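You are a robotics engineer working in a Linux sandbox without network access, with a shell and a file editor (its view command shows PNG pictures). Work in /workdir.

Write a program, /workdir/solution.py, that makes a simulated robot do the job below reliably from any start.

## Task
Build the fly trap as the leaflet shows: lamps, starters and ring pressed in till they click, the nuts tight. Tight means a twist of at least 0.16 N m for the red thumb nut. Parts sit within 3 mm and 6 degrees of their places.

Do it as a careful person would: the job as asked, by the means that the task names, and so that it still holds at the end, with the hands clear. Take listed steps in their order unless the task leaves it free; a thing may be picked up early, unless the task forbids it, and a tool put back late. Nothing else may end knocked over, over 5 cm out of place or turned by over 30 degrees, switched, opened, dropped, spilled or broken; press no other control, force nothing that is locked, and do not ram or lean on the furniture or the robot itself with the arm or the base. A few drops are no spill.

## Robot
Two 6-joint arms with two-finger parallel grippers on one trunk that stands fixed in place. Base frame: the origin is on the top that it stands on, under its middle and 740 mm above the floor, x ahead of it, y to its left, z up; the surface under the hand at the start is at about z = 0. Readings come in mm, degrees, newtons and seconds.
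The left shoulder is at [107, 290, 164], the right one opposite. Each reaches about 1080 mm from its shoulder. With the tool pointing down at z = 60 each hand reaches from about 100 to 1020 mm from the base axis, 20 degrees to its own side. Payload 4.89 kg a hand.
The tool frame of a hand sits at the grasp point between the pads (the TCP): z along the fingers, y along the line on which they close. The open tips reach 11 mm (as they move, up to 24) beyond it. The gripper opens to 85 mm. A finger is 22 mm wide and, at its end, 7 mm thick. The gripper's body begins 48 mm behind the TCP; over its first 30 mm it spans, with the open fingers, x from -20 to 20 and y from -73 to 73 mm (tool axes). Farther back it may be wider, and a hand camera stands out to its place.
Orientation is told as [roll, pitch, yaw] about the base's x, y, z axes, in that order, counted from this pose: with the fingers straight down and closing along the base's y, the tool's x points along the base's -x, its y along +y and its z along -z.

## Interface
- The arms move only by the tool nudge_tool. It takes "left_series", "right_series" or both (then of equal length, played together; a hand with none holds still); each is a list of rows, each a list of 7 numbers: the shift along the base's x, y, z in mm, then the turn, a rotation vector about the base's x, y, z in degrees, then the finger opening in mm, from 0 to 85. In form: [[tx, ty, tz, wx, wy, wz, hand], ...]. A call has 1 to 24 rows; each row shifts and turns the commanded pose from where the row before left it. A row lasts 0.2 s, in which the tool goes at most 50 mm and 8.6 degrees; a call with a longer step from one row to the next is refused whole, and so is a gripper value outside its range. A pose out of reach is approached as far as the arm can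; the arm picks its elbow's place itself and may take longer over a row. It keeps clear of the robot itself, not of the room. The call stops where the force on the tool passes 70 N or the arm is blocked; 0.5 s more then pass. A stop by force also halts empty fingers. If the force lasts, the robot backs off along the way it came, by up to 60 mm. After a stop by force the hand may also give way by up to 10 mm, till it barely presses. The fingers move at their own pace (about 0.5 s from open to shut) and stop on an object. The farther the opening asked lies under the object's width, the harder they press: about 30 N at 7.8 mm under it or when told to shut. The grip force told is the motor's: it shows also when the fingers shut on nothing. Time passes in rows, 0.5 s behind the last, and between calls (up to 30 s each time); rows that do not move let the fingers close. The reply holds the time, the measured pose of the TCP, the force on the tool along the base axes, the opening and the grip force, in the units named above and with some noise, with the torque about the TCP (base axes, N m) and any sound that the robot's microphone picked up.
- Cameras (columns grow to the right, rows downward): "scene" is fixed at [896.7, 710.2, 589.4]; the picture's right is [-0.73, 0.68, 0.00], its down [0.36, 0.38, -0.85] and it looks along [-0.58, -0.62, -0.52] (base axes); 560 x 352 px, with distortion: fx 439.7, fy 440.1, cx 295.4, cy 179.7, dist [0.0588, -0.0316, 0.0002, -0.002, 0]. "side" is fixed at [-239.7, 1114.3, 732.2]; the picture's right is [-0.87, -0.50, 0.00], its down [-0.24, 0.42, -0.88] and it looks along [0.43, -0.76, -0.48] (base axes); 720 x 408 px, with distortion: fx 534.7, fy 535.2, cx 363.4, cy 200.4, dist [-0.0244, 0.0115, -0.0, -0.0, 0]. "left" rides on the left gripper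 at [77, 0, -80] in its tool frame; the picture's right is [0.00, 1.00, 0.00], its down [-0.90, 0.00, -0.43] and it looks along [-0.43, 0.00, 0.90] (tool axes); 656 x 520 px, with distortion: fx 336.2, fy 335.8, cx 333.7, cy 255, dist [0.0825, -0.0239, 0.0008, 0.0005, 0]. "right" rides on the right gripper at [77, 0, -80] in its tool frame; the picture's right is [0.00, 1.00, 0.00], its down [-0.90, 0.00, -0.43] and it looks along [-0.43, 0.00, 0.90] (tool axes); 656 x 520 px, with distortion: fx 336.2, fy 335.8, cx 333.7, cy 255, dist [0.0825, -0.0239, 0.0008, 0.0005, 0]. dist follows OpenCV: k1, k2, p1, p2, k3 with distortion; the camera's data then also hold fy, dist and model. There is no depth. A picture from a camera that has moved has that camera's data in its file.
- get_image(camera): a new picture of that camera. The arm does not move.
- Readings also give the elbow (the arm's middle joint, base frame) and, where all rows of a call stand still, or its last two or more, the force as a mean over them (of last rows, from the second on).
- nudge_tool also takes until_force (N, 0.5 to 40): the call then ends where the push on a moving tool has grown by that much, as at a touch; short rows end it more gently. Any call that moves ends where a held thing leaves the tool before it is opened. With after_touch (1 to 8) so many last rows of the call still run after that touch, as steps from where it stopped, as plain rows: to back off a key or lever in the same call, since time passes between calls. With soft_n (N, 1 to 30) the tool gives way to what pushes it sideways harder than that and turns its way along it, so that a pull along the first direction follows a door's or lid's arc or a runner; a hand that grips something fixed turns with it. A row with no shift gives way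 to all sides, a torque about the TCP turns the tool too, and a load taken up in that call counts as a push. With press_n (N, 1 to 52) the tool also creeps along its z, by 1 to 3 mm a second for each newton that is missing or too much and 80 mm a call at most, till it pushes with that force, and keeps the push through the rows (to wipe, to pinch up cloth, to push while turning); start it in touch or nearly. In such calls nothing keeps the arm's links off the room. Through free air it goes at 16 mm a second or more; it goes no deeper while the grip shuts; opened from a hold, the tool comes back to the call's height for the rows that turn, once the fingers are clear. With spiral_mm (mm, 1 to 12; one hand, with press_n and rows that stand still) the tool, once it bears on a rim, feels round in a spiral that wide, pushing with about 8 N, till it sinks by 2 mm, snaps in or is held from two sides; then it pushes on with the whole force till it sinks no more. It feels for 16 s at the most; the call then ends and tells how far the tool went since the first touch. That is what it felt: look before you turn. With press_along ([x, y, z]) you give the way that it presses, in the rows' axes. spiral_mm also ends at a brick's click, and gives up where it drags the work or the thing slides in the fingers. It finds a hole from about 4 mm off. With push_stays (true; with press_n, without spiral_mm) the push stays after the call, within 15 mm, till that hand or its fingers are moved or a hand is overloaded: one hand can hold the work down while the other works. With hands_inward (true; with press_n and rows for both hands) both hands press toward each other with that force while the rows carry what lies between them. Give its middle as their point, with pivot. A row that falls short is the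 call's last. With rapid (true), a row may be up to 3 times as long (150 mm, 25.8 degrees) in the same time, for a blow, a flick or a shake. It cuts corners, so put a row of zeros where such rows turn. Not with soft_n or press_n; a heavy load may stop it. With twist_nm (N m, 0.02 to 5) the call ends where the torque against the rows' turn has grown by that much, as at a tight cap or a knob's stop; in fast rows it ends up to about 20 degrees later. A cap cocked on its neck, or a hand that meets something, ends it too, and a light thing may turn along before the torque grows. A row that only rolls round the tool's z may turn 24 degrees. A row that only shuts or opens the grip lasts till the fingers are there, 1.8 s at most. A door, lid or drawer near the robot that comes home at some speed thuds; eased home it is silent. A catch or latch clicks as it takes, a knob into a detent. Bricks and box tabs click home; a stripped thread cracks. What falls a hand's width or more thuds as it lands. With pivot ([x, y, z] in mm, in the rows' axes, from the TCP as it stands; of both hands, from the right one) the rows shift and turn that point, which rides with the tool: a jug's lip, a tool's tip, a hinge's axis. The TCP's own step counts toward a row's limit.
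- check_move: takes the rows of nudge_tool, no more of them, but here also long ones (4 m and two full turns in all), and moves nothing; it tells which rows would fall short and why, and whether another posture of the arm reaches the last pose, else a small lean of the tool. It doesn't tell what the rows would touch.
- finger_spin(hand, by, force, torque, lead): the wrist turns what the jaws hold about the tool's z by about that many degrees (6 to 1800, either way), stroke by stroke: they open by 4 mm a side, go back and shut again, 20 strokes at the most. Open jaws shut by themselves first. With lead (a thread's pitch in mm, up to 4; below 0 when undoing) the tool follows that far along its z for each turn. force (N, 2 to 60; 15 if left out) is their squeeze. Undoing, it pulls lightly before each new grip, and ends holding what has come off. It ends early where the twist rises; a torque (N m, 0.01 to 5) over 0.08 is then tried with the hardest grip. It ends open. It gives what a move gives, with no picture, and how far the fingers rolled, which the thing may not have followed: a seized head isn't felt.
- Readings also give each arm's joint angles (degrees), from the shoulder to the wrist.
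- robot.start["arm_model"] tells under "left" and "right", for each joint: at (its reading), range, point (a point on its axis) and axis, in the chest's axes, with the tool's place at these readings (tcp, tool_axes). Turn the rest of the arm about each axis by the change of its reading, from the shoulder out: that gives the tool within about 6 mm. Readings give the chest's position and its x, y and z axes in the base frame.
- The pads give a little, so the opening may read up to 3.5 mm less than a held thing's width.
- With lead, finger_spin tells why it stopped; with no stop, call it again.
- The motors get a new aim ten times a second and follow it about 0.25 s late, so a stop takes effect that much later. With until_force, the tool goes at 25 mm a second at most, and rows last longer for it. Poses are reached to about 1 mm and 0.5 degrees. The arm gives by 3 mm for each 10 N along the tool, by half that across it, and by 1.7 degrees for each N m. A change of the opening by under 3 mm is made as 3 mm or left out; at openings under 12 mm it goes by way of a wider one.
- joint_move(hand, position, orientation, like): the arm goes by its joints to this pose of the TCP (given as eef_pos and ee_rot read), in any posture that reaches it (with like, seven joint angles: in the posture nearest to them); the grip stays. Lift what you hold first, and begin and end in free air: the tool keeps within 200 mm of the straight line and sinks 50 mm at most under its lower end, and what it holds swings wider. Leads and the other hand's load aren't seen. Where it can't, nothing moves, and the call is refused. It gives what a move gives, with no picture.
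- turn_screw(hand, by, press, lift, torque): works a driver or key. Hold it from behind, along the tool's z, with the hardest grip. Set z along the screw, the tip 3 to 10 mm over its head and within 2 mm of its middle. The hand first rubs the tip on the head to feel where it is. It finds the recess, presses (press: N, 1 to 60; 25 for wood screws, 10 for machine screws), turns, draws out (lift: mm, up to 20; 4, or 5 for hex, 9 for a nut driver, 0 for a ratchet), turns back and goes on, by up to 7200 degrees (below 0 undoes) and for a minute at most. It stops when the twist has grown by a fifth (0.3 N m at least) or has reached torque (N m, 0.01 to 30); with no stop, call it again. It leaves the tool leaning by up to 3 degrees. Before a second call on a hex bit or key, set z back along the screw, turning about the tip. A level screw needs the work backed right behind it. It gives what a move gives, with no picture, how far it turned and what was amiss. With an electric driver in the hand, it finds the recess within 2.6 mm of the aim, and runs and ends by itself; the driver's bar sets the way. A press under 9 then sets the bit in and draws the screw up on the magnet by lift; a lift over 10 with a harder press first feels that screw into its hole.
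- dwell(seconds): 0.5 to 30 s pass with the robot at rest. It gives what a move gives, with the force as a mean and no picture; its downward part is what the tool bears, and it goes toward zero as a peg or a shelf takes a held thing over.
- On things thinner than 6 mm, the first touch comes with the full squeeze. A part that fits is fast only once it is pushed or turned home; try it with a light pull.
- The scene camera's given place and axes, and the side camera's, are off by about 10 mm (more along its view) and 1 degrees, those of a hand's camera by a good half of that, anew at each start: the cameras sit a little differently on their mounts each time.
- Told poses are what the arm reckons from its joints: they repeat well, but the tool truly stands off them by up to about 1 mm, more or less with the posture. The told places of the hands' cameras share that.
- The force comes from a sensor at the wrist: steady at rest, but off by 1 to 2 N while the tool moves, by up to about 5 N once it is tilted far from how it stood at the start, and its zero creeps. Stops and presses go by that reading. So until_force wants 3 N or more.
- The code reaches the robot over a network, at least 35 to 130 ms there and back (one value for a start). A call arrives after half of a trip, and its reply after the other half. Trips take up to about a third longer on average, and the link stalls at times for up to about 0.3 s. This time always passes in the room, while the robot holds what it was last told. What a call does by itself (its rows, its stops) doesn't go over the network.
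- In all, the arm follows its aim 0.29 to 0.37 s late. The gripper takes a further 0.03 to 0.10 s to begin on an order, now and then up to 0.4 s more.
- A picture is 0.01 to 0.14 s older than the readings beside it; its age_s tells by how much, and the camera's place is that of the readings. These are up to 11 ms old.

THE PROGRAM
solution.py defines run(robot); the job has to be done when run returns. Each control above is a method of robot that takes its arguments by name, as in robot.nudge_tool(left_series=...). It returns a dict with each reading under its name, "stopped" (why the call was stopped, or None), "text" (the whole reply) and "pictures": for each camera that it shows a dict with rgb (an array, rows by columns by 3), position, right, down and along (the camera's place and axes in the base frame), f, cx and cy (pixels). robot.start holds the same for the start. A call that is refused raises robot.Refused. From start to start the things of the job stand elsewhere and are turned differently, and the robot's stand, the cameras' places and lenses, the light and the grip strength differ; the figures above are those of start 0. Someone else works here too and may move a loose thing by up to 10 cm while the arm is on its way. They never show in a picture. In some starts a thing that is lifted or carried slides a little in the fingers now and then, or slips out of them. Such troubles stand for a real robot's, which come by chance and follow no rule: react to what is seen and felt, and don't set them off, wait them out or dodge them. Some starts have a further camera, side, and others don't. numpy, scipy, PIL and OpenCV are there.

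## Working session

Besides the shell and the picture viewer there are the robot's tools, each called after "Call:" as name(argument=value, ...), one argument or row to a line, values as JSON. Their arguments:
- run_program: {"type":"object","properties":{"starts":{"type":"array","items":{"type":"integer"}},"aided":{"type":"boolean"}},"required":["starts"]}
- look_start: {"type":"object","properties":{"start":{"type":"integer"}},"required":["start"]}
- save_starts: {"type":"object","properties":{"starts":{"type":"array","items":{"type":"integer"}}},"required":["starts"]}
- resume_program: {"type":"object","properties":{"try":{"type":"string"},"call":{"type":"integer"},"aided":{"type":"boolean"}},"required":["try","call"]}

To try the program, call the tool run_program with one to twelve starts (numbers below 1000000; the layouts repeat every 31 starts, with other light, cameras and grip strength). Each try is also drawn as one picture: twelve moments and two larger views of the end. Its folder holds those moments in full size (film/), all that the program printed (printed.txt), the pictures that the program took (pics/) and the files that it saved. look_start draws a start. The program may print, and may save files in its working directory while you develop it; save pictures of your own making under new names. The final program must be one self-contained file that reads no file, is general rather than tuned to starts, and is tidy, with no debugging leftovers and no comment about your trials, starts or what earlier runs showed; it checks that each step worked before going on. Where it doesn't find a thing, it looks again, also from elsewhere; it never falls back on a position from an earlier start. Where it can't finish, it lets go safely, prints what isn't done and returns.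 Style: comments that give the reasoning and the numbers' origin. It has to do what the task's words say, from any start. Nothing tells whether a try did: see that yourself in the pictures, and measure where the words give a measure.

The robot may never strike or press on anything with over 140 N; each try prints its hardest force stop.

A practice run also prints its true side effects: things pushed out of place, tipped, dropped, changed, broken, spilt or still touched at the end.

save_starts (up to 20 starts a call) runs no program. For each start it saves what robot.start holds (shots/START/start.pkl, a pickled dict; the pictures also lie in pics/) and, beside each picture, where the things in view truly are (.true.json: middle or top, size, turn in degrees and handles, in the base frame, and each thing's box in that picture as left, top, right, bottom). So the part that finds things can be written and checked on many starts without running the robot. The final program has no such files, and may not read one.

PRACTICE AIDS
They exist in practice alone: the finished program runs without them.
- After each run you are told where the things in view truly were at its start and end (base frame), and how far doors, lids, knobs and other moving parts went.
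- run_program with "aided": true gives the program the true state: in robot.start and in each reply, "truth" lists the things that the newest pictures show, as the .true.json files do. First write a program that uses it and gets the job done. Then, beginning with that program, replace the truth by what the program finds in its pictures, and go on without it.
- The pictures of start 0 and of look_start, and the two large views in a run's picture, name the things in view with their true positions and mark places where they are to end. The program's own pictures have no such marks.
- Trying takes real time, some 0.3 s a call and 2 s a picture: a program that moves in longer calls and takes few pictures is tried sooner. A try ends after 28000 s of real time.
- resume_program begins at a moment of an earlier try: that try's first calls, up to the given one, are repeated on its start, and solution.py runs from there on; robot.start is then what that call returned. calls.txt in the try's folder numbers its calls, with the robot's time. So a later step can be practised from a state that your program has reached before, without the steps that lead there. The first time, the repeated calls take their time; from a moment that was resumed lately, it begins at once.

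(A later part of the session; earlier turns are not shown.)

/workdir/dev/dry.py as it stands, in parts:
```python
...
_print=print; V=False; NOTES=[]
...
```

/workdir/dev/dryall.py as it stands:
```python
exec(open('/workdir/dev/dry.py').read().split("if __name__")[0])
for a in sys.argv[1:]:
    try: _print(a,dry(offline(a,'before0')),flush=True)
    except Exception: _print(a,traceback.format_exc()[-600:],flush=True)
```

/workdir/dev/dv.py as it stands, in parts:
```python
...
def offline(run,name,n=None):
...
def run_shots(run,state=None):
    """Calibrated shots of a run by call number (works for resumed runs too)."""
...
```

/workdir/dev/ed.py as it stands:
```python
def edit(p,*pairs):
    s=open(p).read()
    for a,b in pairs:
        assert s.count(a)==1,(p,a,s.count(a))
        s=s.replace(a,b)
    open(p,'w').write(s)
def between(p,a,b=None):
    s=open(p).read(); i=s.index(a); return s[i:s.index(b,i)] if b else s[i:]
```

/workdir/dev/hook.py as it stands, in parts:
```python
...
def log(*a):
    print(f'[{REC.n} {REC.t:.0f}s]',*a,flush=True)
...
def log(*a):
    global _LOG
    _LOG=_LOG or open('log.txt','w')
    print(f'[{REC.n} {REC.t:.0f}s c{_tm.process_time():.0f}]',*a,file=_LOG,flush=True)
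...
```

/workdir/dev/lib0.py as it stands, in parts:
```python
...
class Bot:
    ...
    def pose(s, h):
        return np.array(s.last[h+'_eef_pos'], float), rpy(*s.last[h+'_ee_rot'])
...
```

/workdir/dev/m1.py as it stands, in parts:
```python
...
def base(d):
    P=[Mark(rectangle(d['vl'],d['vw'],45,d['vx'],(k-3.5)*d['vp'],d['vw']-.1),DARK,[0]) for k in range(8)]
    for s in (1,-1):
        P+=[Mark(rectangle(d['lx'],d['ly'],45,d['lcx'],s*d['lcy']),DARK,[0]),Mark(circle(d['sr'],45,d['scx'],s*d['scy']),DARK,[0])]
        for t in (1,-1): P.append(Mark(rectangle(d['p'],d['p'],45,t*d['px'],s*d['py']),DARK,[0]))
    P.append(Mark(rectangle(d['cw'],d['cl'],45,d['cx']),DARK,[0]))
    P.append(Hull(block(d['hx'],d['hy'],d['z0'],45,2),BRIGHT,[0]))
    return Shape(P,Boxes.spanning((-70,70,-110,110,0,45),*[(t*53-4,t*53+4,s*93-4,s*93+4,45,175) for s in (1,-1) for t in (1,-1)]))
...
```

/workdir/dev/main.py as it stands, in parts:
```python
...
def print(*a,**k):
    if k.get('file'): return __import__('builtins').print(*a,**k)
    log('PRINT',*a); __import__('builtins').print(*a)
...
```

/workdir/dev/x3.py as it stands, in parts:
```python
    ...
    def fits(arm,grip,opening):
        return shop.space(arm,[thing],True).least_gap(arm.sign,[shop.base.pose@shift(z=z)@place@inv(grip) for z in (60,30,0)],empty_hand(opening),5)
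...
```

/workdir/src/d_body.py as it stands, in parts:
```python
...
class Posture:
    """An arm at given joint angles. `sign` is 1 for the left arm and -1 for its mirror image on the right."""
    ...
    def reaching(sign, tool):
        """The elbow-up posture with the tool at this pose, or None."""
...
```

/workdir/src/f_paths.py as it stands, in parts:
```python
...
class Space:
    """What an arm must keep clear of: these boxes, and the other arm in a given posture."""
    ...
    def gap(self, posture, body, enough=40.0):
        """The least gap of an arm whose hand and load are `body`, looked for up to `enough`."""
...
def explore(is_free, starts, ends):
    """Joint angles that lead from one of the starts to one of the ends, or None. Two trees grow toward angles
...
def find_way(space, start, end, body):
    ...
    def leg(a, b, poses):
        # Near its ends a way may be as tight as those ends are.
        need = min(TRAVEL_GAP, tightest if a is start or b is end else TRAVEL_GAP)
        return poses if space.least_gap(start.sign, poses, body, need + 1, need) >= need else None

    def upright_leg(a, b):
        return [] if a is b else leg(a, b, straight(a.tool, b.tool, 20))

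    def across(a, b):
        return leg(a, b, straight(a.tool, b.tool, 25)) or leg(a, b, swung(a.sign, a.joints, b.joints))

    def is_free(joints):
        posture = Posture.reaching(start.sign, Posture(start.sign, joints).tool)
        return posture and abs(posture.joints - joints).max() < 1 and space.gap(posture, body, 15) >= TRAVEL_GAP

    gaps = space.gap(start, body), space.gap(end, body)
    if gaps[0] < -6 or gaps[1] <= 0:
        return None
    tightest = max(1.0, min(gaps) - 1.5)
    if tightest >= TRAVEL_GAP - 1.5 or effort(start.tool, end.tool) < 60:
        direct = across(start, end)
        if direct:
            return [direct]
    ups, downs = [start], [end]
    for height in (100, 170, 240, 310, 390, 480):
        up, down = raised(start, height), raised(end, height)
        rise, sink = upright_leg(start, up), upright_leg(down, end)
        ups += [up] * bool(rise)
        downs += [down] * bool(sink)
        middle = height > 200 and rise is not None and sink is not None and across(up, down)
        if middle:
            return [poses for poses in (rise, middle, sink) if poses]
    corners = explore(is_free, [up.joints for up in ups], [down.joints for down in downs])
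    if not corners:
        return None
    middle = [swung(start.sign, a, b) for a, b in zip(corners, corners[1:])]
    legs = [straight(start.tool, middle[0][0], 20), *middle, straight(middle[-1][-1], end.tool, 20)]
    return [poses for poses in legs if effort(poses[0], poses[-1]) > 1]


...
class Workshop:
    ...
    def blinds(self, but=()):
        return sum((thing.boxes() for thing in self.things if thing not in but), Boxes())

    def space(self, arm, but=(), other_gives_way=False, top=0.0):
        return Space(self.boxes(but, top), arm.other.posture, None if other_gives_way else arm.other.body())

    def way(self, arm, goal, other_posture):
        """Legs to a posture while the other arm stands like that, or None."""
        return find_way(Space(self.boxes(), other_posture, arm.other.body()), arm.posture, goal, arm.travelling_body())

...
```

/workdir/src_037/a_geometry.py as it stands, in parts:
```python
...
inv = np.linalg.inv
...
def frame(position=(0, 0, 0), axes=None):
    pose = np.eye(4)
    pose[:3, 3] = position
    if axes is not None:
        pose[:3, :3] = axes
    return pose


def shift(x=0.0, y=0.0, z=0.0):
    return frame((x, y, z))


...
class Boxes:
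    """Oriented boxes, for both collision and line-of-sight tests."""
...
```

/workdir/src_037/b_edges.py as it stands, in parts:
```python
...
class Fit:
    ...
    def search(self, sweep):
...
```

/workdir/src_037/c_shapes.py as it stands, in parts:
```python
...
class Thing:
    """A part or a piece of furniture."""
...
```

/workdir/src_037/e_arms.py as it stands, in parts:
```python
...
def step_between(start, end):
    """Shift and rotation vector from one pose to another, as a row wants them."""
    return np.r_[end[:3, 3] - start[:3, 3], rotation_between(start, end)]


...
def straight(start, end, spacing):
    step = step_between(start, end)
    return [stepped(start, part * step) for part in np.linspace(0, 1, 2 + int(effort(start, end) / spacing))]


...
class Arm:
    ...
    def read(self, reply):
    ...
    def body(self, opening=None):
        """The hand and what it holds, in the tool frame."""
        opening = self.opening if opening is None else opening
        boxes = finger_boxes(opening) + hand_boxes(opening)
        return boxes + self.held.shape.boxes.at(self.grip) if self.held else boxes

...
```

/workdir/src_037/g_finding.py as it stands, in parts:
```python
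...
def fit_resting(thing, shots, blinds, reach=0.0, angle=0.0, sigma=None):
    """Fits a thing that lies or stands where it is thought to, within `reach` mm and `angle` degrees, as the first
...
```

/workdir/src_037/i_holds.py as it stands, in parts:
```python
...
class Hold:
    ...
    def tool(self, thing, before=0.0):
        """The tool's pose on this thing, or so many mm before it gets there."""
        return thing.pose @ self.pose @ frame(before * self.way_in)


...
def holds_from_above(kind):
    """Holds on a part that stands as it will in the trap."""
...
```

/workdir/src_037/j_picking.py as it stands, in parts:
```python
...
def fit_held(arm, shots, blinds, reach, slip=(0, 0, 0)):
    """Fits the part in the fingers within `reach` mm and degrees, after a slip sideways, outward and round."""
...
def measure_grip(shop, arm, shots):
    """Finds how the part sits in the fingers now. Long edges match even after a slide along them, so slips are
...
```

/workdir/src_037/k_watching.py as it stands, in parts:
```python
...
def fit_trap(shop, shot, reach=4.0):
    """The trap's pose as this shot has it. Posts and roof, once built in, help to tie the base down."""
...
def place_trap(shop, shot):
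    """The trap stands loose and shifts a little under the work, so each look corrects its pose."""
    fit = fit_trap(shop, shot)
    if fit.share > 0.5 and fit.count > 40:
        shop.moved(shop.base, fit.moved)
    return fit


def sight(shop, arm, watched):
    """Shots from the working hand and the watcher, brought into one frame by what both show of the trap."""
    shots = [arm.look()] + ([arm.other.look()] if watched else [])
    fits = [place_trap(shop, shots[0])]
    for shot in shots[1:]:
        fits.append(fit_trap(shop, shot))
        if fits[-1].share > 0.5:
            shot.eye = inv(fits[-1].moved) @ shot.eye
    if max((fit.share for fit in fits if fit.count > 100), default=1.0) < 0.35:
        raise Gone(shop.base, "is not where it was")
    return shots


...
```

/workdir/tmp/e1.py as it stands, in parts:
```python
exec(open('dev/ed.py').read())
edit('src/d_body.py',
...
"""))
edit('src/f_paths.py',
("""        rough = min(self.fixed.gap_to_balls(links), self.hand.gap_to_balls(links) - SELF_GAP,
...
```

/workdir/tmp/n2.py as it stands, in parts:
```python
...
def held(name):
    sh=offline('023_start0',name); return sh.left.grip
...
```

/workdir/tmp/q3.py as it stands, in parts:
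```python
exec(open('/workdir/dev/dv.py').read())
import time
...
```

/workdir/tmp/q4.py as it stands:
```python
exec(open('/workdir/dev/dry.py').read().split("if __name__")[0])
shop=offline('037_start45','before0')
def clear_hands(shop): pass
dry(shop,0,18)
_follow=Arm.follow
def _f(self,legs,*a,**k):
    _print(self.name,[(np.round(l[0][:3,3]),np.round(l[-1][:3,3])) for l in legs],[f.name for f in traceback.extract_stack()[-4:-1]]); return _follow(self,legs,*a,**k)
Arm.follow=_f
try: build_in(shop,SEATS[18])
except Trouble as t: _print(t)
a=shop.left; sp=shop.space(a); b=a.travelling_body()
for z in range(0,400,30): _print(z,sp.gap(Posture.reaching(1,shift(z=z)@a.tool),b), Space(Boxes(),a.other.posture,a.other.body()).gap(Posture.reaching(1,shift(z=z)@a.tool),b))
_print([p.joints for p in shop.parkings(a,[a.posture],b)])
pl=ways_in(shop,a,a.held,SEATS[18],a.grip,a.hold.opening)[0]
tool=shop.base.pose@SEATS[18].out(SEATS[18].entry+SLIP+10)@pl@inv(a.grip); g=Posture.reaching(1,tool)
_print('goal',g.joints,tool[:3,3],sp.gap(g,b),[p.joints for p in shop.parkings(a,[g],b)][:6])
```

```bash
cd /workdir && cat > tmp/e2.py <<'EOF'
exec(open('dev/ed.py').read())
edit('src/f_paths.py',
("""    def upright_leg(a, b):
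        return [] if a is b else leg(a, b, straight(a.tool, b.tool, 20))
""","""    def straight_leg(a, b):
        return [] if a is b else leg(a, b, straight(a.tool, b.tool, 20))
"""),
("""    gaps = space.gap(start, body), space.gap(end, body)
""","""    def side_steps(posture):
        tools = (frame(70 * way) @ posture.tool for way in (-posture.tool[:3, 2], X, -X, Y, -Y))
        return [step for step in (Posture.reaching(posture.sign, tool) for tool in tools) if step and is_free(step.joints)]

    gaps = space.gap(start, body), space.gap(end, body)
"""),
("rise, sink = upright_leg(start, up), upright_leg(down, end)","rise, sink = straight_leg(start, up), straight_leg(down, end)"),
("""    corners = explore(""","""    ups = [step for step in side_steps(start) if straight_leg(start, step)] + ups
    downs = [step for step in side_steps(end) if straight_leg(step, end)] + downs
    corners = explore("""))
EOF
python tmp/e2.py; python dev/dryall.py 037_start45 037_start44 | cut -c1-400
```

```text
037_start45 (True, 67, 600, ['moved starter from [185.   7.] to [ 194. -113.]', 'nut: no way for the left arm', 'nut: no way for the left arm', 'nut: no way for the left arm', 'nut: no way for the left arm', 'nut: no way for the left arm', 'nut: no way for the left arm', 'moved nut from [  92. -260.] to [  72. -260.]', 'slow 18 nut 45s'])
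037_start44 (True, 20, 625, ['moved lamp from [220. -29.] to [580.  61.]', 'moved tray from [  38. -290.] to [ 108. -203.]', 'tray: the tray had to be moved first'])
```

```bash
cd /workdir && cat >> tmp/q4.py <<'EOF'
_print('seat gap',Space(Boxes(),a.other.posture,a.other.body()).gap(Posture.reaching(1,shift(z=-51)@tool),b))
_print('way',bool(shop.way(a,g,a.other.posture)))
for w in (-a.tool[:3,2],X,-X,Y,-Y):
    _print(w,[round(sp.gap(Posture.reaching(1,frame(d*w)@a.tool),b),1) for d in (20,40,70,100,140)])
EOF
python tmp/q4.py 2>&1 | tail -7
```

```text
seat gap 40.0
way False
[-0.1   0.18  0.98] [np.float64(6.3), np.float64(4.2), np.float64(1.2), np.float64(-3.7), np.float64(-8.5)]
[1. 0. 0.] [np.float64(-4.9), np.float64(-14.5), np.float64(-29.1), np.float64(-33.3), np.float64(-20.9)]
[-1. -0. -0.] [np.float64(10.5), np.float64(10.5), np.float64(10.5), np.float64(10.5), np.float64(10.5)]
[0. 1. 0.] [np.float64(10.5), np.float64(10.5), np.float64(1.6), np.float64(-9.5), np.float64(-16.0)]
[-0. -1. -0.] [np.float64(-11.9), np.float64(-28.9), np.float64(-54.3), np.float64(-79.8), np.float64(-92.4)]
```

```bash
cd /workdir && cat > tmp/e2.py <<'EOF'
exec(open('dev/ed.py').read())
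edit('src/f_paths.py',
("""        tools = (frame(70 * way) @ posture.tool for way in (-posture.tool[:3, 2], X, -X, Y, -Y))
""","""        tools = (frame(70 * way + 20 * Z) @ posture.tool for way in (-posture.tool[:3, 2], X, -X, Y, -Y))
"""))
EOF
python tmp/e2.py; python dev/dryall.py 037_start45 | cut -c1-400; cat dev/rand.py
```

```text
037_start45 (True, 24, 592, ['moved starter from [185.   7.] to [ 194. -113.]'])
"""random-layout planner test: python dev/rand.py seed0 seed1"""
exec(open('/workdir/dev/dry.py').read().split("if __name__")[0])
STATES=[r.split('/')[-2] for r in sorted(glob.glob('/workdir/runs/024*/state_before0.pkl'))]
def layout(seed):
    g=np.random.default_rng(seed); shop=offline(STATES[seed%len(STATES)],'before0')
    small=[t for k in ('tray','lamp','starter','nut','ring') for t in loose(shop,k)]
    for t in small: shop.things.remove(t)
    cols=np.vstack([a.posture.balls(0,1) for a in shop.arms]); by=shop.base.pose[1,3]
    for t in small:
        side=-1 if t.kind in('tray','nut') else 1
        while True:
            x=g.normal(230,130) if g.random()<0.75 else g.uniform(20,680); y=by+side*g.normal(280,170)
            m=t.middle(); pose=shift(x,y)@turn(z=g.uniform(0,360))@shift(-m[0],-m[1])@t.pose; b=t.shape.boxes.at(pose)
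            if 10<x<690 and not (abs(y)>400 and x<160) and b.gap(sum((o.boxes() for o in shop.things[1:]),MAST),19)>15 and b.gap_to_balls(cols)>15 and shop.wall+60<y<shop.wall+1240 and b.gap(sum((o.boxes() for o in shop.things),MAST),9)>1 and b.gap_to_balls(cols)>4: break
        t.pose=t.rested=pose; shop.things.append(t)
    return shop
_lu=label_up
def label_up(shop,t):
    global LABEL
    want=not hasattr(t,'seen'); n=[0]; t.seen=1; keep=t.pose
    _lu(shop,t); t.pose=keep if not want else t.pose
if __name__=='__main__':
    for seed in range(int(sys.argv[1]),int(sys.argv[2])):
        try:
            r=dry(layout(seed)); _print(seed,r[:3],[n for n in r[3] if not n.startswith('moved') and 'moved first' not in n],sum('moved first' in n for n in r[3]),flush=True)
        except Exception: _print(seed,traceback.format_exc()[-600:],flush=True)
```

```bash
cd /workdir && (nohup python dev/rand.py 100 140 > tmp/rand1.txt 2>&1 &) ; grep -n "" runs/037_start44/log.txt | sed -n '/SEAT 14/,$p' | cut -c1-210 | head -50
```

```text
784:[737 1211s c92] SEAT 14 roof build_in real 1706
785:[737 1211s c92] STATE before14 737
786:[739 1214s c93]   > right nudge_tool ['hardest press of base, trunk or arm so far: 84 N']
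787:[740 1216s c93]   > left nudge_tool ['hardest press of base, trunk or arm so far: 84 N']
788:[742 1218s c93]   > left nudge_tool ['hardest press of base, trunk or arm so far: 84 N']
789:[743 1220s c93]   > left nudge_tool ['hardest press of base, trunk or arm so far: 84 N']
790:[744 1220s c93]     fit_resting < look_again [744] [0.96] 337 [-1.23 -0.09 -0.15  0.03 -0.08  0.05] 169
791:[745 1221s c93]   > left nudge_tool ['hardest press of base, trunk or arm so far: 84 N']
792:[746 1223s c93]   > left nudge_tool ['hardest press of base, trunk or arm so far: 84 N']
793:[747 1225s c93]   > left nudge_tool ['hardest press of base, trunk or arm so far: 84 N']
794:[748 1227s c93]   > left nudge_tool ['hardest press of base, trunk or arm so far: 84 N']
795:[748 1227s c93]   picked left 44.1 cost 0.0 F [ 0.2  0.1 -2.1]
796:[750 1231s c93]   > left nudge_tool ['hardest press of base, trunk or arm so far: 84 N']
797:[751 1233s c93]   > right nudge_tool ['hardest press of base, trunk or arm so far: 84 N']
798:[753 1236s c93]   > right nudge_tool ['hardest press of base, trunk or arm so far: 84 N']
799:[754 1240s c93]   > right nudge_tool ['hardest press of base, trunk or arm so far: 84 N']
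800:[754 1240s c93]   hover left watched True [ -0.13  -0.18 207.29  -0.11   0.16   0.05]
801:[755 1241s c93]   > left nudge_tool ['hardest press of base, trunk or arm so far: 84 N']
802:[757 1242s c93]   > right nudge_tool ['hardest press of base, trunk or arm so far: 84 N']
803:[758 1242s c93]     fit_trap < place_trap [756] [0. 0. 0. 0. 0.] 0 [0. 0. 0. 0. 0. 0.] 0
804:[758 1242s c94]     fit_trap < sight [758] [0.81 1.   1.   0.55 0.55] 309 [-0.33  0.12 -0.22  0.09 -0.01  0.08] 58
805:[758 1242s c94]     fit_held < measure_grip [756, 758] [0.45 0.47] 571 [ 2.12 -0.05 -1.13  0.02 -0.72  0.  ] 38
806:[759 1247s c96]   > left nudge_tool ['hardest press of base, trunk or arm so far: 84 N']
807:[760 1248s c96]   > left nudge_tool ['hardest press of base, trunk or arm so far: 84 N']
808:[762 1249s c96]   > right nudge_tool ['hardest press of base, trunk or arm so far: 84 N']
809:[763 1249s c96]     fit_trap < place_trap [761] [0. 0. 0. 0. 0.] 0 [0. 0. 0. 0. 0. 0.] 0
810:[763 1249s c96]     fit_trap < sight [763] [0.63 0.   0.   0.81 0.42] 266 [ 0.24 -0.17 -0.61  0.02 -0.02 -0.13] 41
811:[763 1249s c96]     fit_held < measure_grip [761, 763] [0.38 0.4 ] 597 [ 0.36 -0.02 -0.21  0.03 -0.15 -0.04] 14
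812:[764 1253s c98]   > left nudge_tool ['hardest press of base, trunk or arm so far: 84 N']
813:[765 1256s c98]   > left nudge_tool ['hardest press of base, trunk or arm so far: 84 N', 'stopped in row 14 (left hand): touch']
814:[765 1256s c98]    stop on way to 11: out 13.5 [  0.02  -0.26 166.53   0.1   -0.14   0.16] F [ 0.4  0.2 -1.3]
815:[766 1257s c98]   > left nudge_tool ['hardest press of base, trunk or arm so far: 84 N']
816:[767 1259s c98]   > left nudge_tool ['hardest press of base, trunk or arm so far: 84 N', 'stopped in row 6 (left hand): touch']
817:[767 1259s c98]    stop on way to 11: out 12.7 [ -0.28  -0.47 165.73   0.1   -0.14   0.16] F [ 0.4  0.6 -2. ]
818:[768 1260s c98]   > left nudge_tool ['hardest press of base, trunk or arm so far: 84 N']
819:[769 1262s c98]   > left nudge_tool ['hardest press of base, trunk or arm so far: 84 N', 'stopped in row 5 (left hand): touch']
820:[769 1262s c98]    stop on way to 11: out 13.8 [  0.21   0.19 166.83  -0.     0.06   0.06] F [ 0.5  1.3 -1.9]
821:[770 1263s c98]   > left nudge_tool ['hardest press of base, trunk or arm so far: 84 N']
822:[771 1265s c98]   > left nudge_tool ['hardest press of base, trunk or arm so far: 84 N', 'stopped in row 7 (left hand): touch']
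823:[771 1265s c98]    stop on way to 11: out 14.2 [ -0.49   0.88 167.23  -0.     0.06   0.06] F [ 0.2  0.4 -2.5]
824:[772 1266s c98]   > left nudge_tool ['hardest press of base, trunk or arm so far: 84 N']
825:[773 1267s c98]   > left nudge_tool ['hardest press of base, trunk or arm so far: 84 N', 'stopped in row 5 (left hand): touch']
826:[773 1267s c98]    stop on way to 11: out 15.4 [  0.5    1.29 168.43  -0.     0.06   0.06] F [ 0.1  0.3 -2.1]
827:[774 1268s c98]   > left nudge_tool ['hardest press of base, trunk or arm so far: 84 N']
828:[775 1270s c98]   > left nudge_tool ['hardest press of base, trunk or arm so far: 84 N', 'stopped in row 5 (left hand): touch']
829:[775 1270s c98]    stop on way to 11: out 16.5 [  0.49   2.49 169.53  -0.     0.06  -0.44] F [ 0.21  0.   -2.1 ]
830:[776 1271s c98]   > left nudge_tool ['hardest press of base, trunk or arm so far: 84 N']
831:[777 1273s c98]   > left nudge_tool ['hardest press of base, trunk or arm so far: 84 N', 'stopped in row 6 (left hand): touch']
832:[777 1273s c98]    stop on way to 11: out 16.6 [  1.05   1.84 169.63  -0.1   -0.04   0.06] F [ 0.5  0.5 -2.4]
833:[778 1274s c98]   > left nudge_tool ['hardest press of base, trunk or arm so far: 84 N']
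```

```bash
cd /workdir && ls runs/037_start44/f075* runs/037_start44/f076*; for r in 43 44 45 46 62 63 64 65 67 68 69; do echo -n "$r: "; sed -n '/SEAT 14/,/SEAT 15/p' runs/037_start$r/log.txt | grep -c "stop on"; sed -n '/SEAT 14/,/SEAT 15/p' runs/037_start$r/log.txt | grep "fit_held" | cut -c1-150; done
```

```text
runs/037_start44/f0758_fit_held_756.jpg
runs/037_start44/f0758_fit_trap_758.jpg
runs/037_start44/f0763_fit_held_761.jpg
runs/037_start44/f0763_fit_trap_763.jpg
43: 2
[664 990s c72]     fit_held < measure_grip [662, 664] [0.73 0.61] 559 [ 0.38  0.05 -0.19  0.02 -0.29 -0.28] 130
[669 997s c74]     fit_held < measure_grip [667, 669] [0.78 0.68] 556 [-0.88 -0.07  0.34  0.05  0.29 -0.17] 160
44: 14
[758 1242s c94]     fit_held < measure_grip [756, 758] [0.45 0.47] 571 [ 2.12 -0.05 -1.13  0.02 -0.72  0.  ] 38
[763 1249s c96]     fit_held < measure_grip [761, 763] [0.38 0.4 ] 597 [ 0.36 -0.02 -0.21  0.03 -0.15 -0.04] 14
45: 2
[666 1048s c69]     fit_held < measure_grip [664, 666] [0.86 0.79] 596 [ 0.1   0.08 -0.49  0.06 -0.23 -0.15] 217
[671 1054s c71]     fit_held < measure_grip [669, 671] [0.8  0.89] 594 [ 0.34 -0.11  0.05  0.05  0.24 -0.07] 243
46: 1
[660 1041s c72]     fit_held < measure_grip [658, 660] [0.81 0.87] 563 [ 0.84 -0.08 -0.1   0.06  0.09  0.04] 232
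[665 1048s c74]     fit_held < measure_grip [663, 665] [0.86 0.9 ] 584 [-0.55 -0.1   0.12  0.05  0.14  0.1 ] 253
62: 1
[652 1005s c71]     fit_held < measure_grip [650, 652] [0.86 0.87] 514 [ 0.05 -0.07  0.16 -0.06  0.28  0.12] 214
[657 1010s c71]     fit_held < measure_grip [655, 657] [0.86 0.84] 572 [ 0.25 -0.04  0.01 -0.    0.02  0.15] 234
63: 2
[693 1118s c79]     fit_held < measure_grip [691, 693] [0.89 0.87] 491 [ 0.14 -0.03 -0.09 -0.03 -0.01 -0.13] 212
[698 1123s c79]     fit_held < measure_grip [696, 698] [0.9  0.85] 573 [-0.03 -0.04  0.11 -0.05  0.11 -0.12] 247
64: 1
[745 1180s c88]     fit_held < measure_grip [743, 745] [0.91 0.79] 488 [ 0.08  0.12 -0.01  0.03  0.08  0.03] 191
[750 1187s c90]     fit_held < measure_grip [748, 750] [0.91 0.79] 566 [-0.08  0.13  0.    0.04  0.02  0.04] 229
65: 1
[685 1053s c72]     fit_held < measure_grip [683, 685] [0.49 0.72] 560 [ 1.68 -0.38 -1.38  0.03 -0.51  0.16] 141
[690 1060s c74]     fit_held < measure_grip [688, 690] [0.64 0.7 ] 580 [-1.37  0.12  1.28 -0.02  0.15 -0.16] 165
67: 1
[675 1067s c73]     fit_held < measure_grip [673, 675] [0.51 0.84] 593 [ 1.9  -0.44 -1.04  0.01 -0.64  0.14] 190
[680 1074s c75]     fit_held < measure_grip [678, 680] [0.67 0.85] 581 [-1.05 -0.19  0.35 -0.01  0.14  0.08] 212
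68: 15
[659 1011s c70]     fit_held < measure_grip [657, 659] [0.93 0.71] 584 [-0.24  0.05 -0.03  0.    0.02  0.03] 226
[664 1017s c72]     fit_held < measure_grip [662, 664] [0.93 0.65] 574 [-0.03  0.02  0.03 -0.    0.06  0.05] 206
[702 1065s c74]     fit_held < measure_grip [700, 702] [0.93 0.8 ] 585 [-0.06 -0.09 -0.03 -0.04  0.07  0.02] 246
[707 1070s c75]     fit_held < measure_grip [705, 707] [0.94 0.67] 575 [ 0.05 -0.03  0.06  0.02  0.04  0.01] 212
69: 1
[721 1094s c73]     fit_held < measure_grip [719, 721] [0.93 0.9 ] 527 [-0.16  0.02 -0.04 -0.02  0.05 -0.01] 255
[726 1099s c73]     fit_held < measure_grip [724, 726] [0.86 0.84] 567 [ 0.27  0.05  0.01  0.02  0.09 -0.02] 245
```

View /workdir/runs/037_start44/f0758_fit_held_756.jpg

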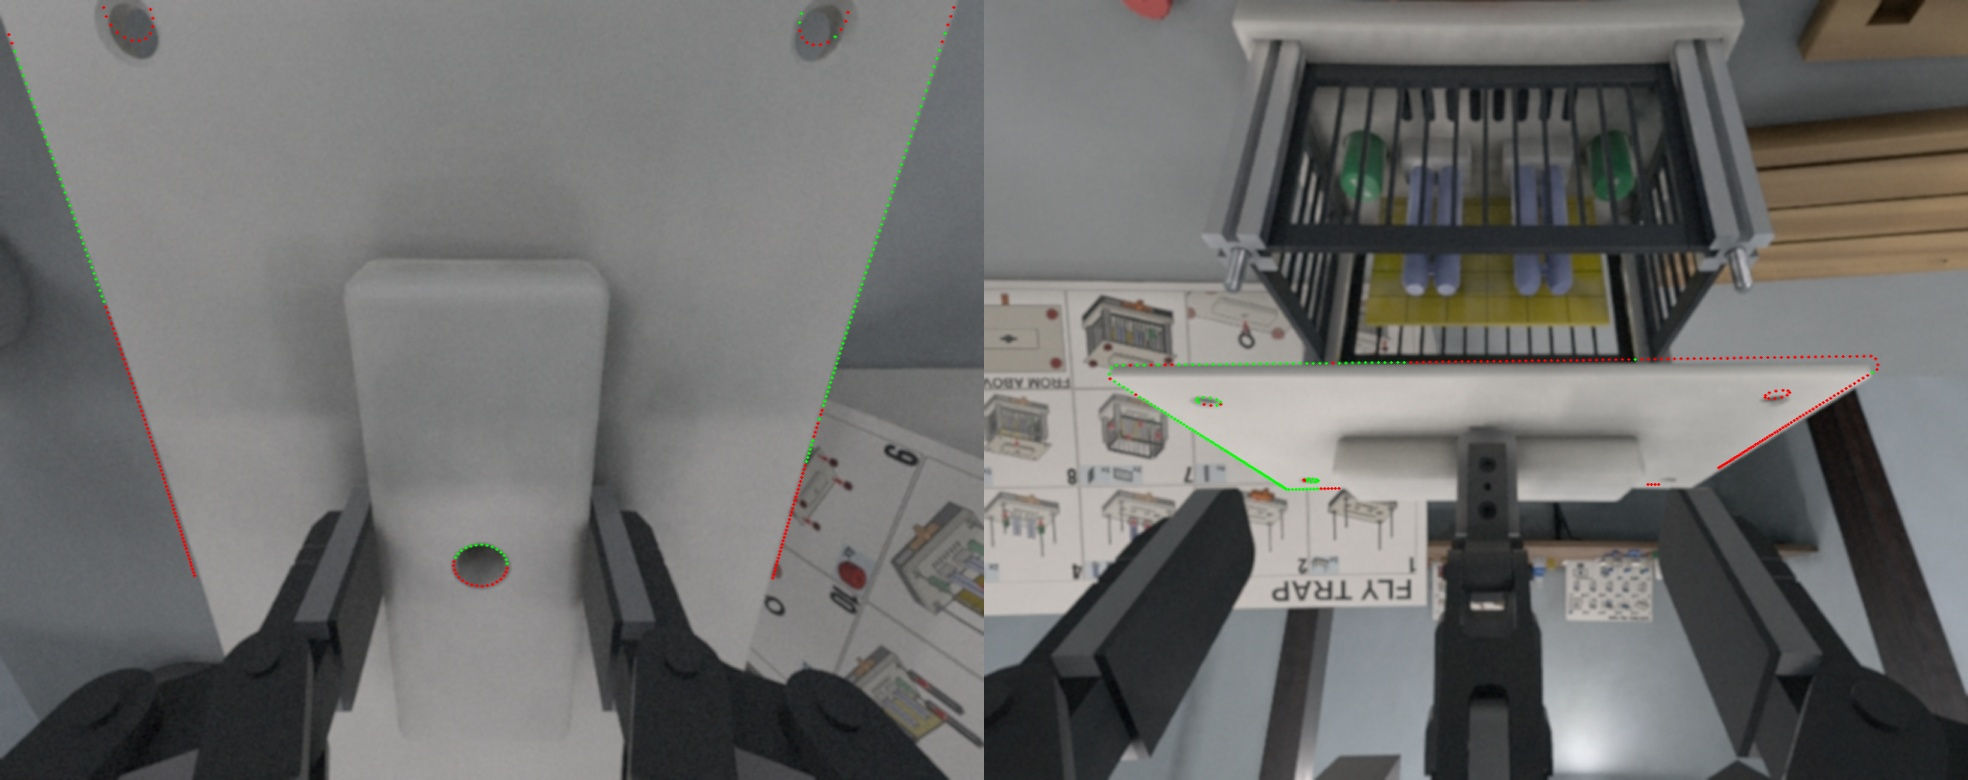

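```bash
cd /workdir && cat > tmp/q5.py <<'EOF'
exec(open('/workdir/dev/dv.py').read())
import re
for r in (43,44,45,46,62,63,64,65,67,68,69):
    run=f'037_start{r}'; L=open(f'runs/{run}/log.txt').read(); L=L[L.index('SEAT 14'):]
    pairs=re.findall(r'fit_held < measure_grip \[(\d+), (\d+)\]',L)[:2]
    side=re.search(r'picked (\w+)',L).group(1)
    shop=offline(run,'before14'); S=run_shots(run); arm=getattr(shop,side)
    roof=[t for t in shop.things if t.kind=='roof'][0]
    holds=holds_from_above('roof')
    for a,b in pairs:
        own,w=S[int(a)],S[int(b)]; arm.tool=own.tool; arm.held=roof
        arm.hold=min(holds,key=lambda h:abs(abs(h.pose[2,2])-abs(own.tool[2,2]))*100+abs((own.tool@inv(h.pose))[2,2]-1)*100+h.cost*0.01)
        arm.grip=inv(arm.hold.pose); roof.pose=arm.tool@arm.grip; bl=shop.blinds([roof])
        ft=fit_trap(shop,w); eye0=w.eye; w.eye=inv(ft.moved)@w.eye
        f=fit_held(arm,[own],bl,4); g=step_between(arm.grip@frame(arm.hold.at),f.grip@frame(arm.hold.at))
        seen=Thing('roof',arm.tool@f.grip); f2=fit_resting(seen,[w],bl,3,0,(2,2,2,0.5,0.5,0.5))
        d=inv(shop.base.pose)[:3,:3]
        print(r,a,side,'own',round(f.share,2),g,'| watcher',round(f2.share,2),d@f2.values[:3],d@f2.values[3:6],'trap',round(ft.share,2))
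        w.eye=eye0
EOF
python tmp/q5.py
```

```text
43 662 left own 0.78 [ 2.05 -0.15 -0.19  0.01  0.36 -0.13] | watcher 0.88 [ 1.45 -2.14  0.73] [-0.05  0.41  0.07] trap 0.61
43 667 left own 0.77 [ 2.08 -0.13 -0.23  0.01  0.34 -0.15] | watcher 0.91 [ 1.03 -1.91  0.67] [ 0.03  0.55 -0.13] trap 0.65
44 756 left own 0.88 [ 0.04  0.04 -0.09 -0.    0.1  -0.04] | watcher 0.87 [0.6  1.02 1.55] [-0.09 -0.04  0.  ] trap 0.63
44 761 left own 0.88 [ 0.07  0.06 -0.12 -0.    0.08 -0.06] | watcher 0.88 [0.85 0.81 1.72] [ 0.17 -0.12  0.23] trap 0.63
45 664 left own 0.86 [ 0.23 -0.    0.5  -0.    0.18 -0.12] | watcher 0.88 [0.68 0.13 0.55] [-0.02  0.23 -0.02] trap 0.78
45 669 left own 0.86 [ 0.25 -0.03  0.52 -0.    0.2  -0.1 ] | watcher 0.91 [-0.33  0.54 -0.02] [-0.03  0.17  0.01] trap 0.72
46 658 left own 0.87 [ 0.72 -0.03 -0.73  0.    0.26  0.02] | watcher 0.87 [ 0.17  0.25 -0.08] [ 0.15 -0.02 -0.05] trap 0.77
46 663 left own 0.87 [ 0.71 -0.03 -0.73  0.    0.28  0.03] | watcher 0.92 [-0.12  0.06 -0.51] [ 0.15 -0.02 -0.11] trap 0.77
62 650 right own 0.87 [-0.08 -0.04  0.21  0.    0.17  0.11] | watcher 0.88 [ 0.61  0.35 -0.14] [-0.1   0.09 -0.13] trap 0.74
62 655 right own 0.87 [-0.1  -0.05  0.19  0.    0.13  0.12] | watcher 0.86 [-0.24 -0.09 -0.32] [-0.14  0.06 -0.2 ] trap 0.66
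63 691 right own 0.89 [ 0.35  0.02  0.36 -0.   -0.08 -0.04] | watcher 0.87 [ 1.01 -0.17  0.45] [ 0.05  0.27 -0.01] trap 0.76
63 696 right own 0.88 [ 0.5   0.    0.35 -0.   -0.09 -0.02] | watcher 0.87 [ 0.01  0.02 -0.18] [0.02 0.15 0.04] trap 0.7
64 743 left own 0.87 [0.73 0.   0.29 0.   0.13 0.06] | watcher 0.87 [0.55 0.06 0.17] [-0.14  0.38 -0.04] trap 0.62
64 748 left own 0.89 [ 0.71  0.01  0.27 -0.    0.11  0.05] | watcher 0.81 [-0.05 -0.05 -0.07] [-0.13  0.35 -0.08] trap 0.59
65 683 right own 0.92 [ 1.59  0.18  0.14 -0.02 -0.15  0.11] | watcher 0.87 [0.23 1.17 1.31] [ 0.07  0.13 -0.2 ] trap 0.72
65 688 right own 0.89 [ 0.59  0.18  0.14 -0.01 -0.15  0.11] | watcher 0.87 [0.25 0.28 0.02] [0.21 0.14 0.53] trap 0.58
67 673 right own 0.92 [-0.01  0.06 -0.38 -0.    0.12 -0.08] | watcher 0.89 [ 0.57 -1.04  1.19] [ 0.26  0.13 -0.05] trap 0.67
67 678 right own 0.92 [-0.05  0.06 -0.39 -0.    0.1  -0.07] | watcher 0.91 [ 0.23 -0.39  0.94] [ 0.14  0.2  -0.11] trap 0.59
68 657 right own 0.93 [-0.3   0.03 -0.13 -0.    0.22 -0.  ] | watcher 0.89 [1.63 0.   0.18] [-0.02 -0.09 -0.19] trap 0.66
68 662 right own 0.93 [-0.3   0.04 -0.11 -0.    0.28 -0.04] | watcher 0.9 [ 1.23 -0.09  0.2 ] [ 0.04  0.05 -0.18] trap 0.59
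69 719 right own 0.94 [-0.37  0.09  0.67 -0.01  0.16 -0.  ] | watcher 0.88 [ 0.6 -0.3  0.2] [ 0.07 -0.02 -0.11] trap 0.72
69 724 right own 0.93 [-0.41  0.09  0.65 -0.    0.12  0.02] | watcher 0.85 [-0.61 -0.6  -0.21] [ 0.02 -0.02 -0.15] trap 0.7
```

```bash
cd /workdir && cat > tmp/e3.py <<'EOF'
exec(open('dev/ed.py').read())
edit('src/k_watching.py',
("""def sight(shop, arm, watched):
""","""def link_by_load(shop, arm, own, watcher):
    \"\"\"The roof hides the trap from its own hand's camera. Then the part ties the watcher's shot to that hand,
    and the watcher alone places the trap.\"\"\"
    measure_grip(shop, arm, [own])
    seen = Thing(arm.held.kind, arm.held.pose)
    if fit_resting(seen, [watcher], shop.blinds([arm.held]), 3, 0, (2, 2, 2, 0.1, 0.1, 0.2)).share > 0.6:
        watcher.eye = arm.held.pose @ inv(seen.pose) @ watcher.eye
        place_trap(shop, watcher)


def sight(shop, arm, watched):
"""),
("""    for shot in shots[1:]:
        fits.append""","""    for shot in shots[1:]:
        if arm.held and fits[0].count <= 40:
            link_by_load(shop, arm, *shots)
        fits.append"""))
EOF
python tmp/e3.py; cat tmp/rand1.txt | cut -c1-300; cat dev/x_flat3.py; ls runs/037_start66/state_*; grep -v "fit_\|STATE\|stop on\|heard\|twist" runs/037_start66/log.txt | sed -n 1,60p | cut -c1-200
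```

```text
100 (True, 13, 572) [] 1
101 (True, 18, 622) [] 2
102 (True, 17, 637) [] 1
103 (True, 18, 616) [] 1
def run(robot):
    shop=load_state(robot,'030_start15/state_trouble555.pkl')
    try:
        g=[t for t in shop.things if t.kind=='wide grille' and t.support is not shop.base][0]
        g.pose=np.array([[-3.7562260902308795e-05, 0.07041025731659832, 0.9975181172558656, 488.23079144283264], [-0.001012616524184554, 0.9975176038576471, -0.07041025920896035, 253.58589884497894], [-0.999999486598294, -0.0010127480972333598, 3.3829573540167464e-05, 23.53217790917886], [0.0, 0.0, 0.0, 1.0]])
        g.support=None
        arm=shop.left; P=12.83; w=28
        holds=holds_around((0,0,53),X*np.sign(g.pose[2,0]),Y,w,1.5,(0,),plays=(1.75,))
        hold=min(holds,key=lambda h:(inv(g.pose)@h.tool(g)@MOUNT)[2,3])
        arm.asked=hold.opening
        shop.travel(arm,hold.tool(g,60))
        sh=arm.look(); look_again(shop,g,sh)
        arm.glide(hold.tool(g,10))
        hit=arm.feel(hold.tool(g,-5),5,0.7)
        arm.nudge([[0,0,-1,0,0,0]]+[np.zeros(6)]*2)
        arm.open_to(0)
        arm.held,arm.grip,arm.hold=g,squared(inv(arm.tool)@g.pose,hold),hold
        def tell(tag):
            sh=arm.look(); f=fit_held(arm,[sh],Boxes(),3); log(tag,arm.opening,round(f.share,2),step_between(arm.grip,f.grip))
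        tell('closed')
        arm.glide(shift(z=30)@arm.tool,6); tell('30')
        arm.glide(shift(30,0,120)@arm.tool,10); tell('150'); home=arm.aim
        arm.call('dwell',seconds=20); tell('dwelt')
        for tag,t in (('y+45',turn(y=-45)),('x+40',turn(x=40)),('z60',turn(z=60))):
            arm.glide(home@t,15); tell(tag); arm.call('dwell',seconds=15); tell('dwelt'); arm.glide(home,15)
        for d in ((100,0,0),(0,150,0),(0,0,200)):
            for k in range(2): arm.glide(frame(d)@home,FAST); arm.glide(home,FAST)
            tell(d)
    except Exception: log(_tb.format_exc()[-600:])
runs/037_start66/state_before0.pkl
runs/037_start66/state_trouble106.pkl
runs/037_start66/state_trouble115.pkl
runs/037_start66/state_trouble124.pkl
runs/037_start66/state_trouble133.pkl
runs/037_start66/state_trouble140.pkl
runs/037_start66/state_trouble149.pkl
runs/037_start66/state_trouble156.pkl
runs/037_start66/state_trouble163.pkl
runs/037_start66/state_trouble172.pkl
runs/037_start66/state_trouble179.pkl
runs/037_start66/state_trouble81.pkl
runs/037_start66/state_trouble96.pkl
[70 70s c13] wall -590.0 base [375.32  50.01   0.07] -0.011347186329656913
[70 70s c13]    roof [ 454. -193.   12.]
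[70 70s c13]    easel [ 648. -223.  130.]
[70 70s c13]    panel board [522. 323.  11.]
[70 70s c13]    post board [353. 337.   9.]
[70 70s c13]    tray [173.  87.  10.]
[70 70s c13]    lamp [287. 243.   8.]
[70 70s c13]    lamp [221. 278.   8.]
[70 70s c13]    starter [ 97. 223.  10.]
[70 70s c13]    starter [545. 144.  10.]
[70 70s c13]    nut [ 300. -283.    7.]
[70 70s c13]    nut [ 241. -283.    7.]
[70 70s c13]    nut [  95. -119.    7.]
[70 70s c13]    nut [ 282. -183.    7.]
[70 70s c13]    block [255. 394.  10.]
[70 70s c13]    ring [210. 452.   7.]
[70 70s c13] SEAT 0 tray build_in real 114
[79 92s c13]   picked right 14.0 cost 0.0 F [ 0.2 -0.1 -1.3]
[81 94s c13] build_in:2362 / put_in:2052 / wrapper:2552 / hover:1920 / travel:1083 / go:1059 / follow:803 / nudge:793
[81 94s c13] PRINT tray: the tray slipped out of the fingers
[88 104s c13]   found tray [144.83 -16.23   9.93] [-0.  0.  1.]
[96 115s c15] build_in:2359 / take:2320 / move_aside:2226 / pick_to_carry:2115 / wrapper:2552 / pick:1667 / grasp:1632
[96 115s c15] PRINT tray: the fingers were stopped on their way to the tray
[106 130s c16] build_in:2359 / take:2320 / move_aside:2226 / pick_to_carry:2115 / wrapper:2552 / pick:1667 / grasp:1632
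[106 130s c16] PRINT tray: the fingers were stopped on their way to the tray
[115 146s c18] build_in:2359 / take:2320 / move_aside:2226 / pick_to_carry:2115 / wrapper:2552 / pick:1667 / grasp:1632
[115 146s c18] PRINT tray: the fingers were stopped on their way to the tray
[124 161s c19] build_in:2359 / take:2320 / move_aside:2226 / pick_to_carry:2115 / wrapper:2552 / pick:1667 / grasp:1632
[124 161s c19] PRINT tray: the fingers were stopped on their way to the tray
[133 175s c21] build_in:2359 / take:2320 / move_aside:2226 / pick_to_carry:2115 / wrapper:2552 / pick:1667 / grasp:1632
[133 175s c21] PRINT tray: the fingers were stopped on their way to the tray
[140 185s c22] build_in:2359 / take:2320 / move_aside:2226 / pick_to_carry:2115 / wrapper:2552 / pick:1667 / grasp:1632
[140 185s c22] PRINT tray: the fingers were stopped on their way to the tray
[149 199s c23] build_in:2359 / take:2320 / move_aside:2226 / pick_to_carry:2115 / wrapper:2552 / pick:1667 / grasp:1632
[149 199s c23] PRINT tray: the fingers were stopped on their way to the tray
[156 210s c25] build_in:2359 / take:2320 / move_aside:2226 / pick_to_carry:2115 / wrapper:2552 / pick:1667 / grasp:1632
[156 210s c25] PRINT tray: the fingers were stopped on their way to the tray
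[163 220s c26] build_in:2359 / take:2320 / move_aside:2226 / pick_to_carry:2115 / wrapper:2552 / pick:1667 / grasp:1632
[163 220s c26] PRINT tray: the fingers were stopped on their way to the tray
[172 234s c28] build_in:2359 / take:2320 / move_aside:2226 / pick_to_carry:2115 / wrapper:2552 / pick:1667 / grasp:1632
[172 234s c28] PRINT tray: the fingers were stopped on their way to the tray
[179 246s c29] build_in:2359 / take:2320 / move_aside:2226 / pick_to_carry:2115 / wrapper:2552 / pick:1667 / grasp:1632
[179 246s c29] PRINT tray: the fingers were stopped on their way to the tray
[179 246s c29] PRINT Stopped: the tray did not go in within 12 tries. Not done: tray, lamp, lamp, starter, starter, card, post, post, post, post, wide grille, wide grille, narrow grille, narrow grille
[183 251s c29] END real 325
```

```bash
cd /workdir && grep -H "PRINT.*slipped" runs/0*/log.txt | cut -c1-140; for f in runs/037_start*/printed.txt; do echo $f $(grep -c . $f); done; cat runs/037_start65/printed.txt
```

```text
runs/024_start4/log.txt:[132 225s c18] PRINT lamp: the lamp slipped out of the fingers
runs/026_start1/log.txt:[784 1156s c69] PRINT nut: the nut slipped out of the fingers
runs/026_start11/log.txt:[894 1374s c82] PRINT roof: the roof slipped out of the fingers
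runs/026_start2/log.txt:[890 1332s c80] PRINT ring: the ring slipped out of the fingers
runs/026_start4/log.txt:[486 729s c46] PRINT wide grille: the wide grille slipped out of the fingers
runs/026_start8/log.txt:[99 125s c14] PRINT tray: the tray slipped out of the fingers
runs/026_start8/log.txt:[487 716s c41] PRINT post: the post slipped out of the fingers
runs/030_start15/log.txt:[544 852s c59] PRINT wide grille: the wide grille slipped out of the fingers
runs/030_start36/log.txt:[629 966s c66] PRINT narrow grille: the narrow grille slipped out of the fingers
runs/030_start37/log.txt:[645 1003s c67] PRINT narrow grille: the narrow grille slipped out of the fingers
runs/030_start37/log.txt:[846 1641s c89] PRINT nut: the nut slipped out of the fingers
runs/037_start45/log.txt:[767 1512s c80] PRINT nut: the nut slipped out of the fingers
runs/037_start63/log.txt:[723 1162s c80] PRINT nut: the nut slipped out of the fingers
runs/037_start64/log.txt:[196 293s c32] PRINT lamp: the lamp slipped out of the fingers
runs/037_start66/log.txt:[81 94s c13] PRINT tray: the tray slipped out of the fingers
runs/037_start43/printed.txt 3
runs/037_start44/printed.txt 19
runs/037_start45/printed.txt 2
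runs/037_start46/printed.txt 1
runs/037_start62/printed.txt 3
runs/037_start63/printed.txt 4
runs/037_start64/printed.txt 5
runs/037_start65/printed.txt 2
runs/037_start66/printed.txt 13
runs/037_start67/printed.txt 2
runs/037_start68/printed.txt 3
runs/037_start69/printed.txt 3
tray: the tray had to be moved first
The fly trap is built.
```

```bash
cd /workdir && for r in 034 035 036; do echo == $r; grep -v "fit_" runs/${r}_start15/log.txt | cut -c1-170 | head -24; done; cat tmp/rand1.txt | cut -c1-250
```

```text
== 034
[561 877s c1] 3 bars True [539.65 251.14  23.61]
[564 885s c1] hit True tip z 20.930043309191056 [-0.78  0.35  0.71] 31.9
[565 886s c1] pressed 20.830043309191055 [-1.41  0.23  2.99]
[566 888s c1] closed 28.0 [-0.95  1.29  3.51] 36.8
[568 892s c1]    3 28.0 -0.3 None
[571 897s c1]    8 28.0 -0.2 None
[572 900s c1]    11 28.0 -0.6 None
[573 903s c1]    14 28.0 0.0 None
[574 906s c1]    17 28.0 0.1 None
[575 910s c1]    20 28.0 -0.6 None
[576 913s c1]    24 28.0 -0.2 None
[577 916s c1]    27 28.0 -0.4 None
[578 919s c1]    30 28.0 -0.2 None
[579 922s c1]    33 28.0 -0.7 None
[587 931s c1] 3 bars soft True [541.27 251.19  22.61]
[590 938s c1] hit True tip z 20.830043309191055 [-0.39  0.08  0.32] 31.9
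[591 940s c1] pressed 20.830043309191055 [-1.04 -0.1   2.53]
[592 941s c1] closed 28.0 [-1.83  0.1   4.31] 18.1
[594 946s c1]    3 28.0 -0.2 None
[597 950s c1]    8 28.0 -0.7 None
[598 954s c1]    11 28.0 -0.9 None
[599 957s c1]    14 28.0 0.1 None
[600 960s c1]    17 28.0 -0.2 None
[601 963s c1]    20 28.0 -0.3 None
== 035
[561 877s c0] True [540.73 250.37  22.64]
[562 877s c0]    TRUE ['wide grille', [427.0, 48.0, 98.0], [172.0, 4.0, 106.0], -90.0, 0, [45.0, 151.0]]
[562 877s c0]    TRUE ['wide grille', [542.0, 250.0, 24.0], [172.0, 4.0, 106.0], -94.0, 90, [22.0, 26.0]]
[565 886s c1] hit True tip z 21.030043309191058 [-0.89  0.44  0.63] 31.9
[568 888s c1] tip z 20.930043309191056 [-1.54  0.19  2.78]
[569 889s c1] closed 28.0 [-1.2   1.15  3.65]
[572 893s c1] lifted 28.0 [-0.7  0.  -0.6]
[573 893s c1]    TRUE ['wide grille', [427.0, 48.0, 98.0], [172.0, 4.0, 106.0], -90.0, 0, [45.0, 151.0]]
[573 893s c1]    TRUE ['wide grille', [542.0, 250.0, 63.0], [172.0, 4.0, 106.0], -94.0, 90, [61.0, 65.0]]
[579 904s c1] leg [478.5 135.8 776.2] 28.0 [array([ -63.78,  -72.4 , -668.05]), array([-0.78, -0.4 ,  1.95])]
[580 907s c1]   > left nudge_tool ['heard: thud', 'stopped in row 13 (left hand): the held thing left the tool; the comma']
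[580 907s c1] solution.py", line 2557, in run
    t=hand_over(shop,arm); log('handed',t.opening); truth(arm,'wide')
  File "solution.py", line 1753, in hand_over
    shop.travel(giver, tool)
    ~~~~~~~~~~~^^^^^^^^^^^^^
  File "solution.py", line 1083, in travel
    if all(apart.gap(posture, body) > 4 for posture in postures) and self.go(arm, postures[0], then):
                                                                     ~~~~~~~^^^^^^^^^^^^^^^^^^^^^^^^
  File "solution.py", line 1059, in go
    stopped = arm.follow(legs)
  File "solution.py", line 2565, in _f2
    _follow(self,[leg],30.0,**o); r=REC.get_image(camera=self.name)
    ~~~~~~~^^^^^^^^^^^^^^^^^^^^^
== 036
[567 887s c1] closed 28.0 0.53 [-1.14  0.12  0.04 -0.01  0.28 -0.04]
[570 890s c1] 30 28.0 0.65 [-1.16  0.07  0.05 -0.01  0.21 -0.05]
[573 895s c1] 150 28.0 0.82 [-1.23  0.07  0.21 -0.01  0.05 -0.02]
[576 917s c1] dwelt 28.0 0.82 [-1.23  0.06  0.21 -0.01  0.06 -0.04]
[579 923s c1] y+45 28.0 0.65 [-1.42  0.03 -0.28  0.    0.57  0.02]
[582 940s c1] dwelt 28.0 0.65 [-1.42  0.02 -0.28  0.    0.58  0.01]
[586 950s c1] x+40 28.0 0.89 [-1.26  0.04  0.28 -0.    0.05 -0.15]
[589 967s c1] dwelt 28.0 0.89 [-1.26  0.04  0.28 -0.    0.05 -0.15]
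[594 979s c1] z60 28.0 0.55 [-1.3  -0.15  0.35  0.01  0.13 -0.12]
[597 996s c1] dwelt 28.0 0.55 [-1.29 -0.15  0.36  0.01  0.13 -0.12]
[598 1001s c1]   > left nudge_tool ['heard: thud', 'stopped in row 20 (left hand): the held thing left the tool; the comma']
[598 1001s c1] ck (most recent call last):
  File "solution.py", line 2561, in run
    arm.glide(home@t,15); tell(tag); arm.call('dwell',seconds=15); tell('dwelt'); arm.glide(home,15)
                                                                                  ~~~~~~~~~^^^^^^^^^
  File "solution.py", line 810, in glide
    stopped = self.follow([[self.aim, goal]], pace)
  File "solution.py", line 803, in follow
    stopped = self.nudge(part, **options)
  File "solution.py", line 793, in nudge
    raise Gone(thing, "slipped out of the fingers")
<run_path>.Gone: the wide grille slipped out of the fingers

100 (True, 13, 572) [] 1
101 (True, 18, 622) [] 2
102 (True, 17, 637) [] 1
103 (True, 18, 616) [] 1
104 (True, 38, 680) ['pushed starter [169. 409.  10.] [200. 293.  10.]'] 3
105 (True, 19, 631) [] 1
106 (True, 23, 645) [] 2
```

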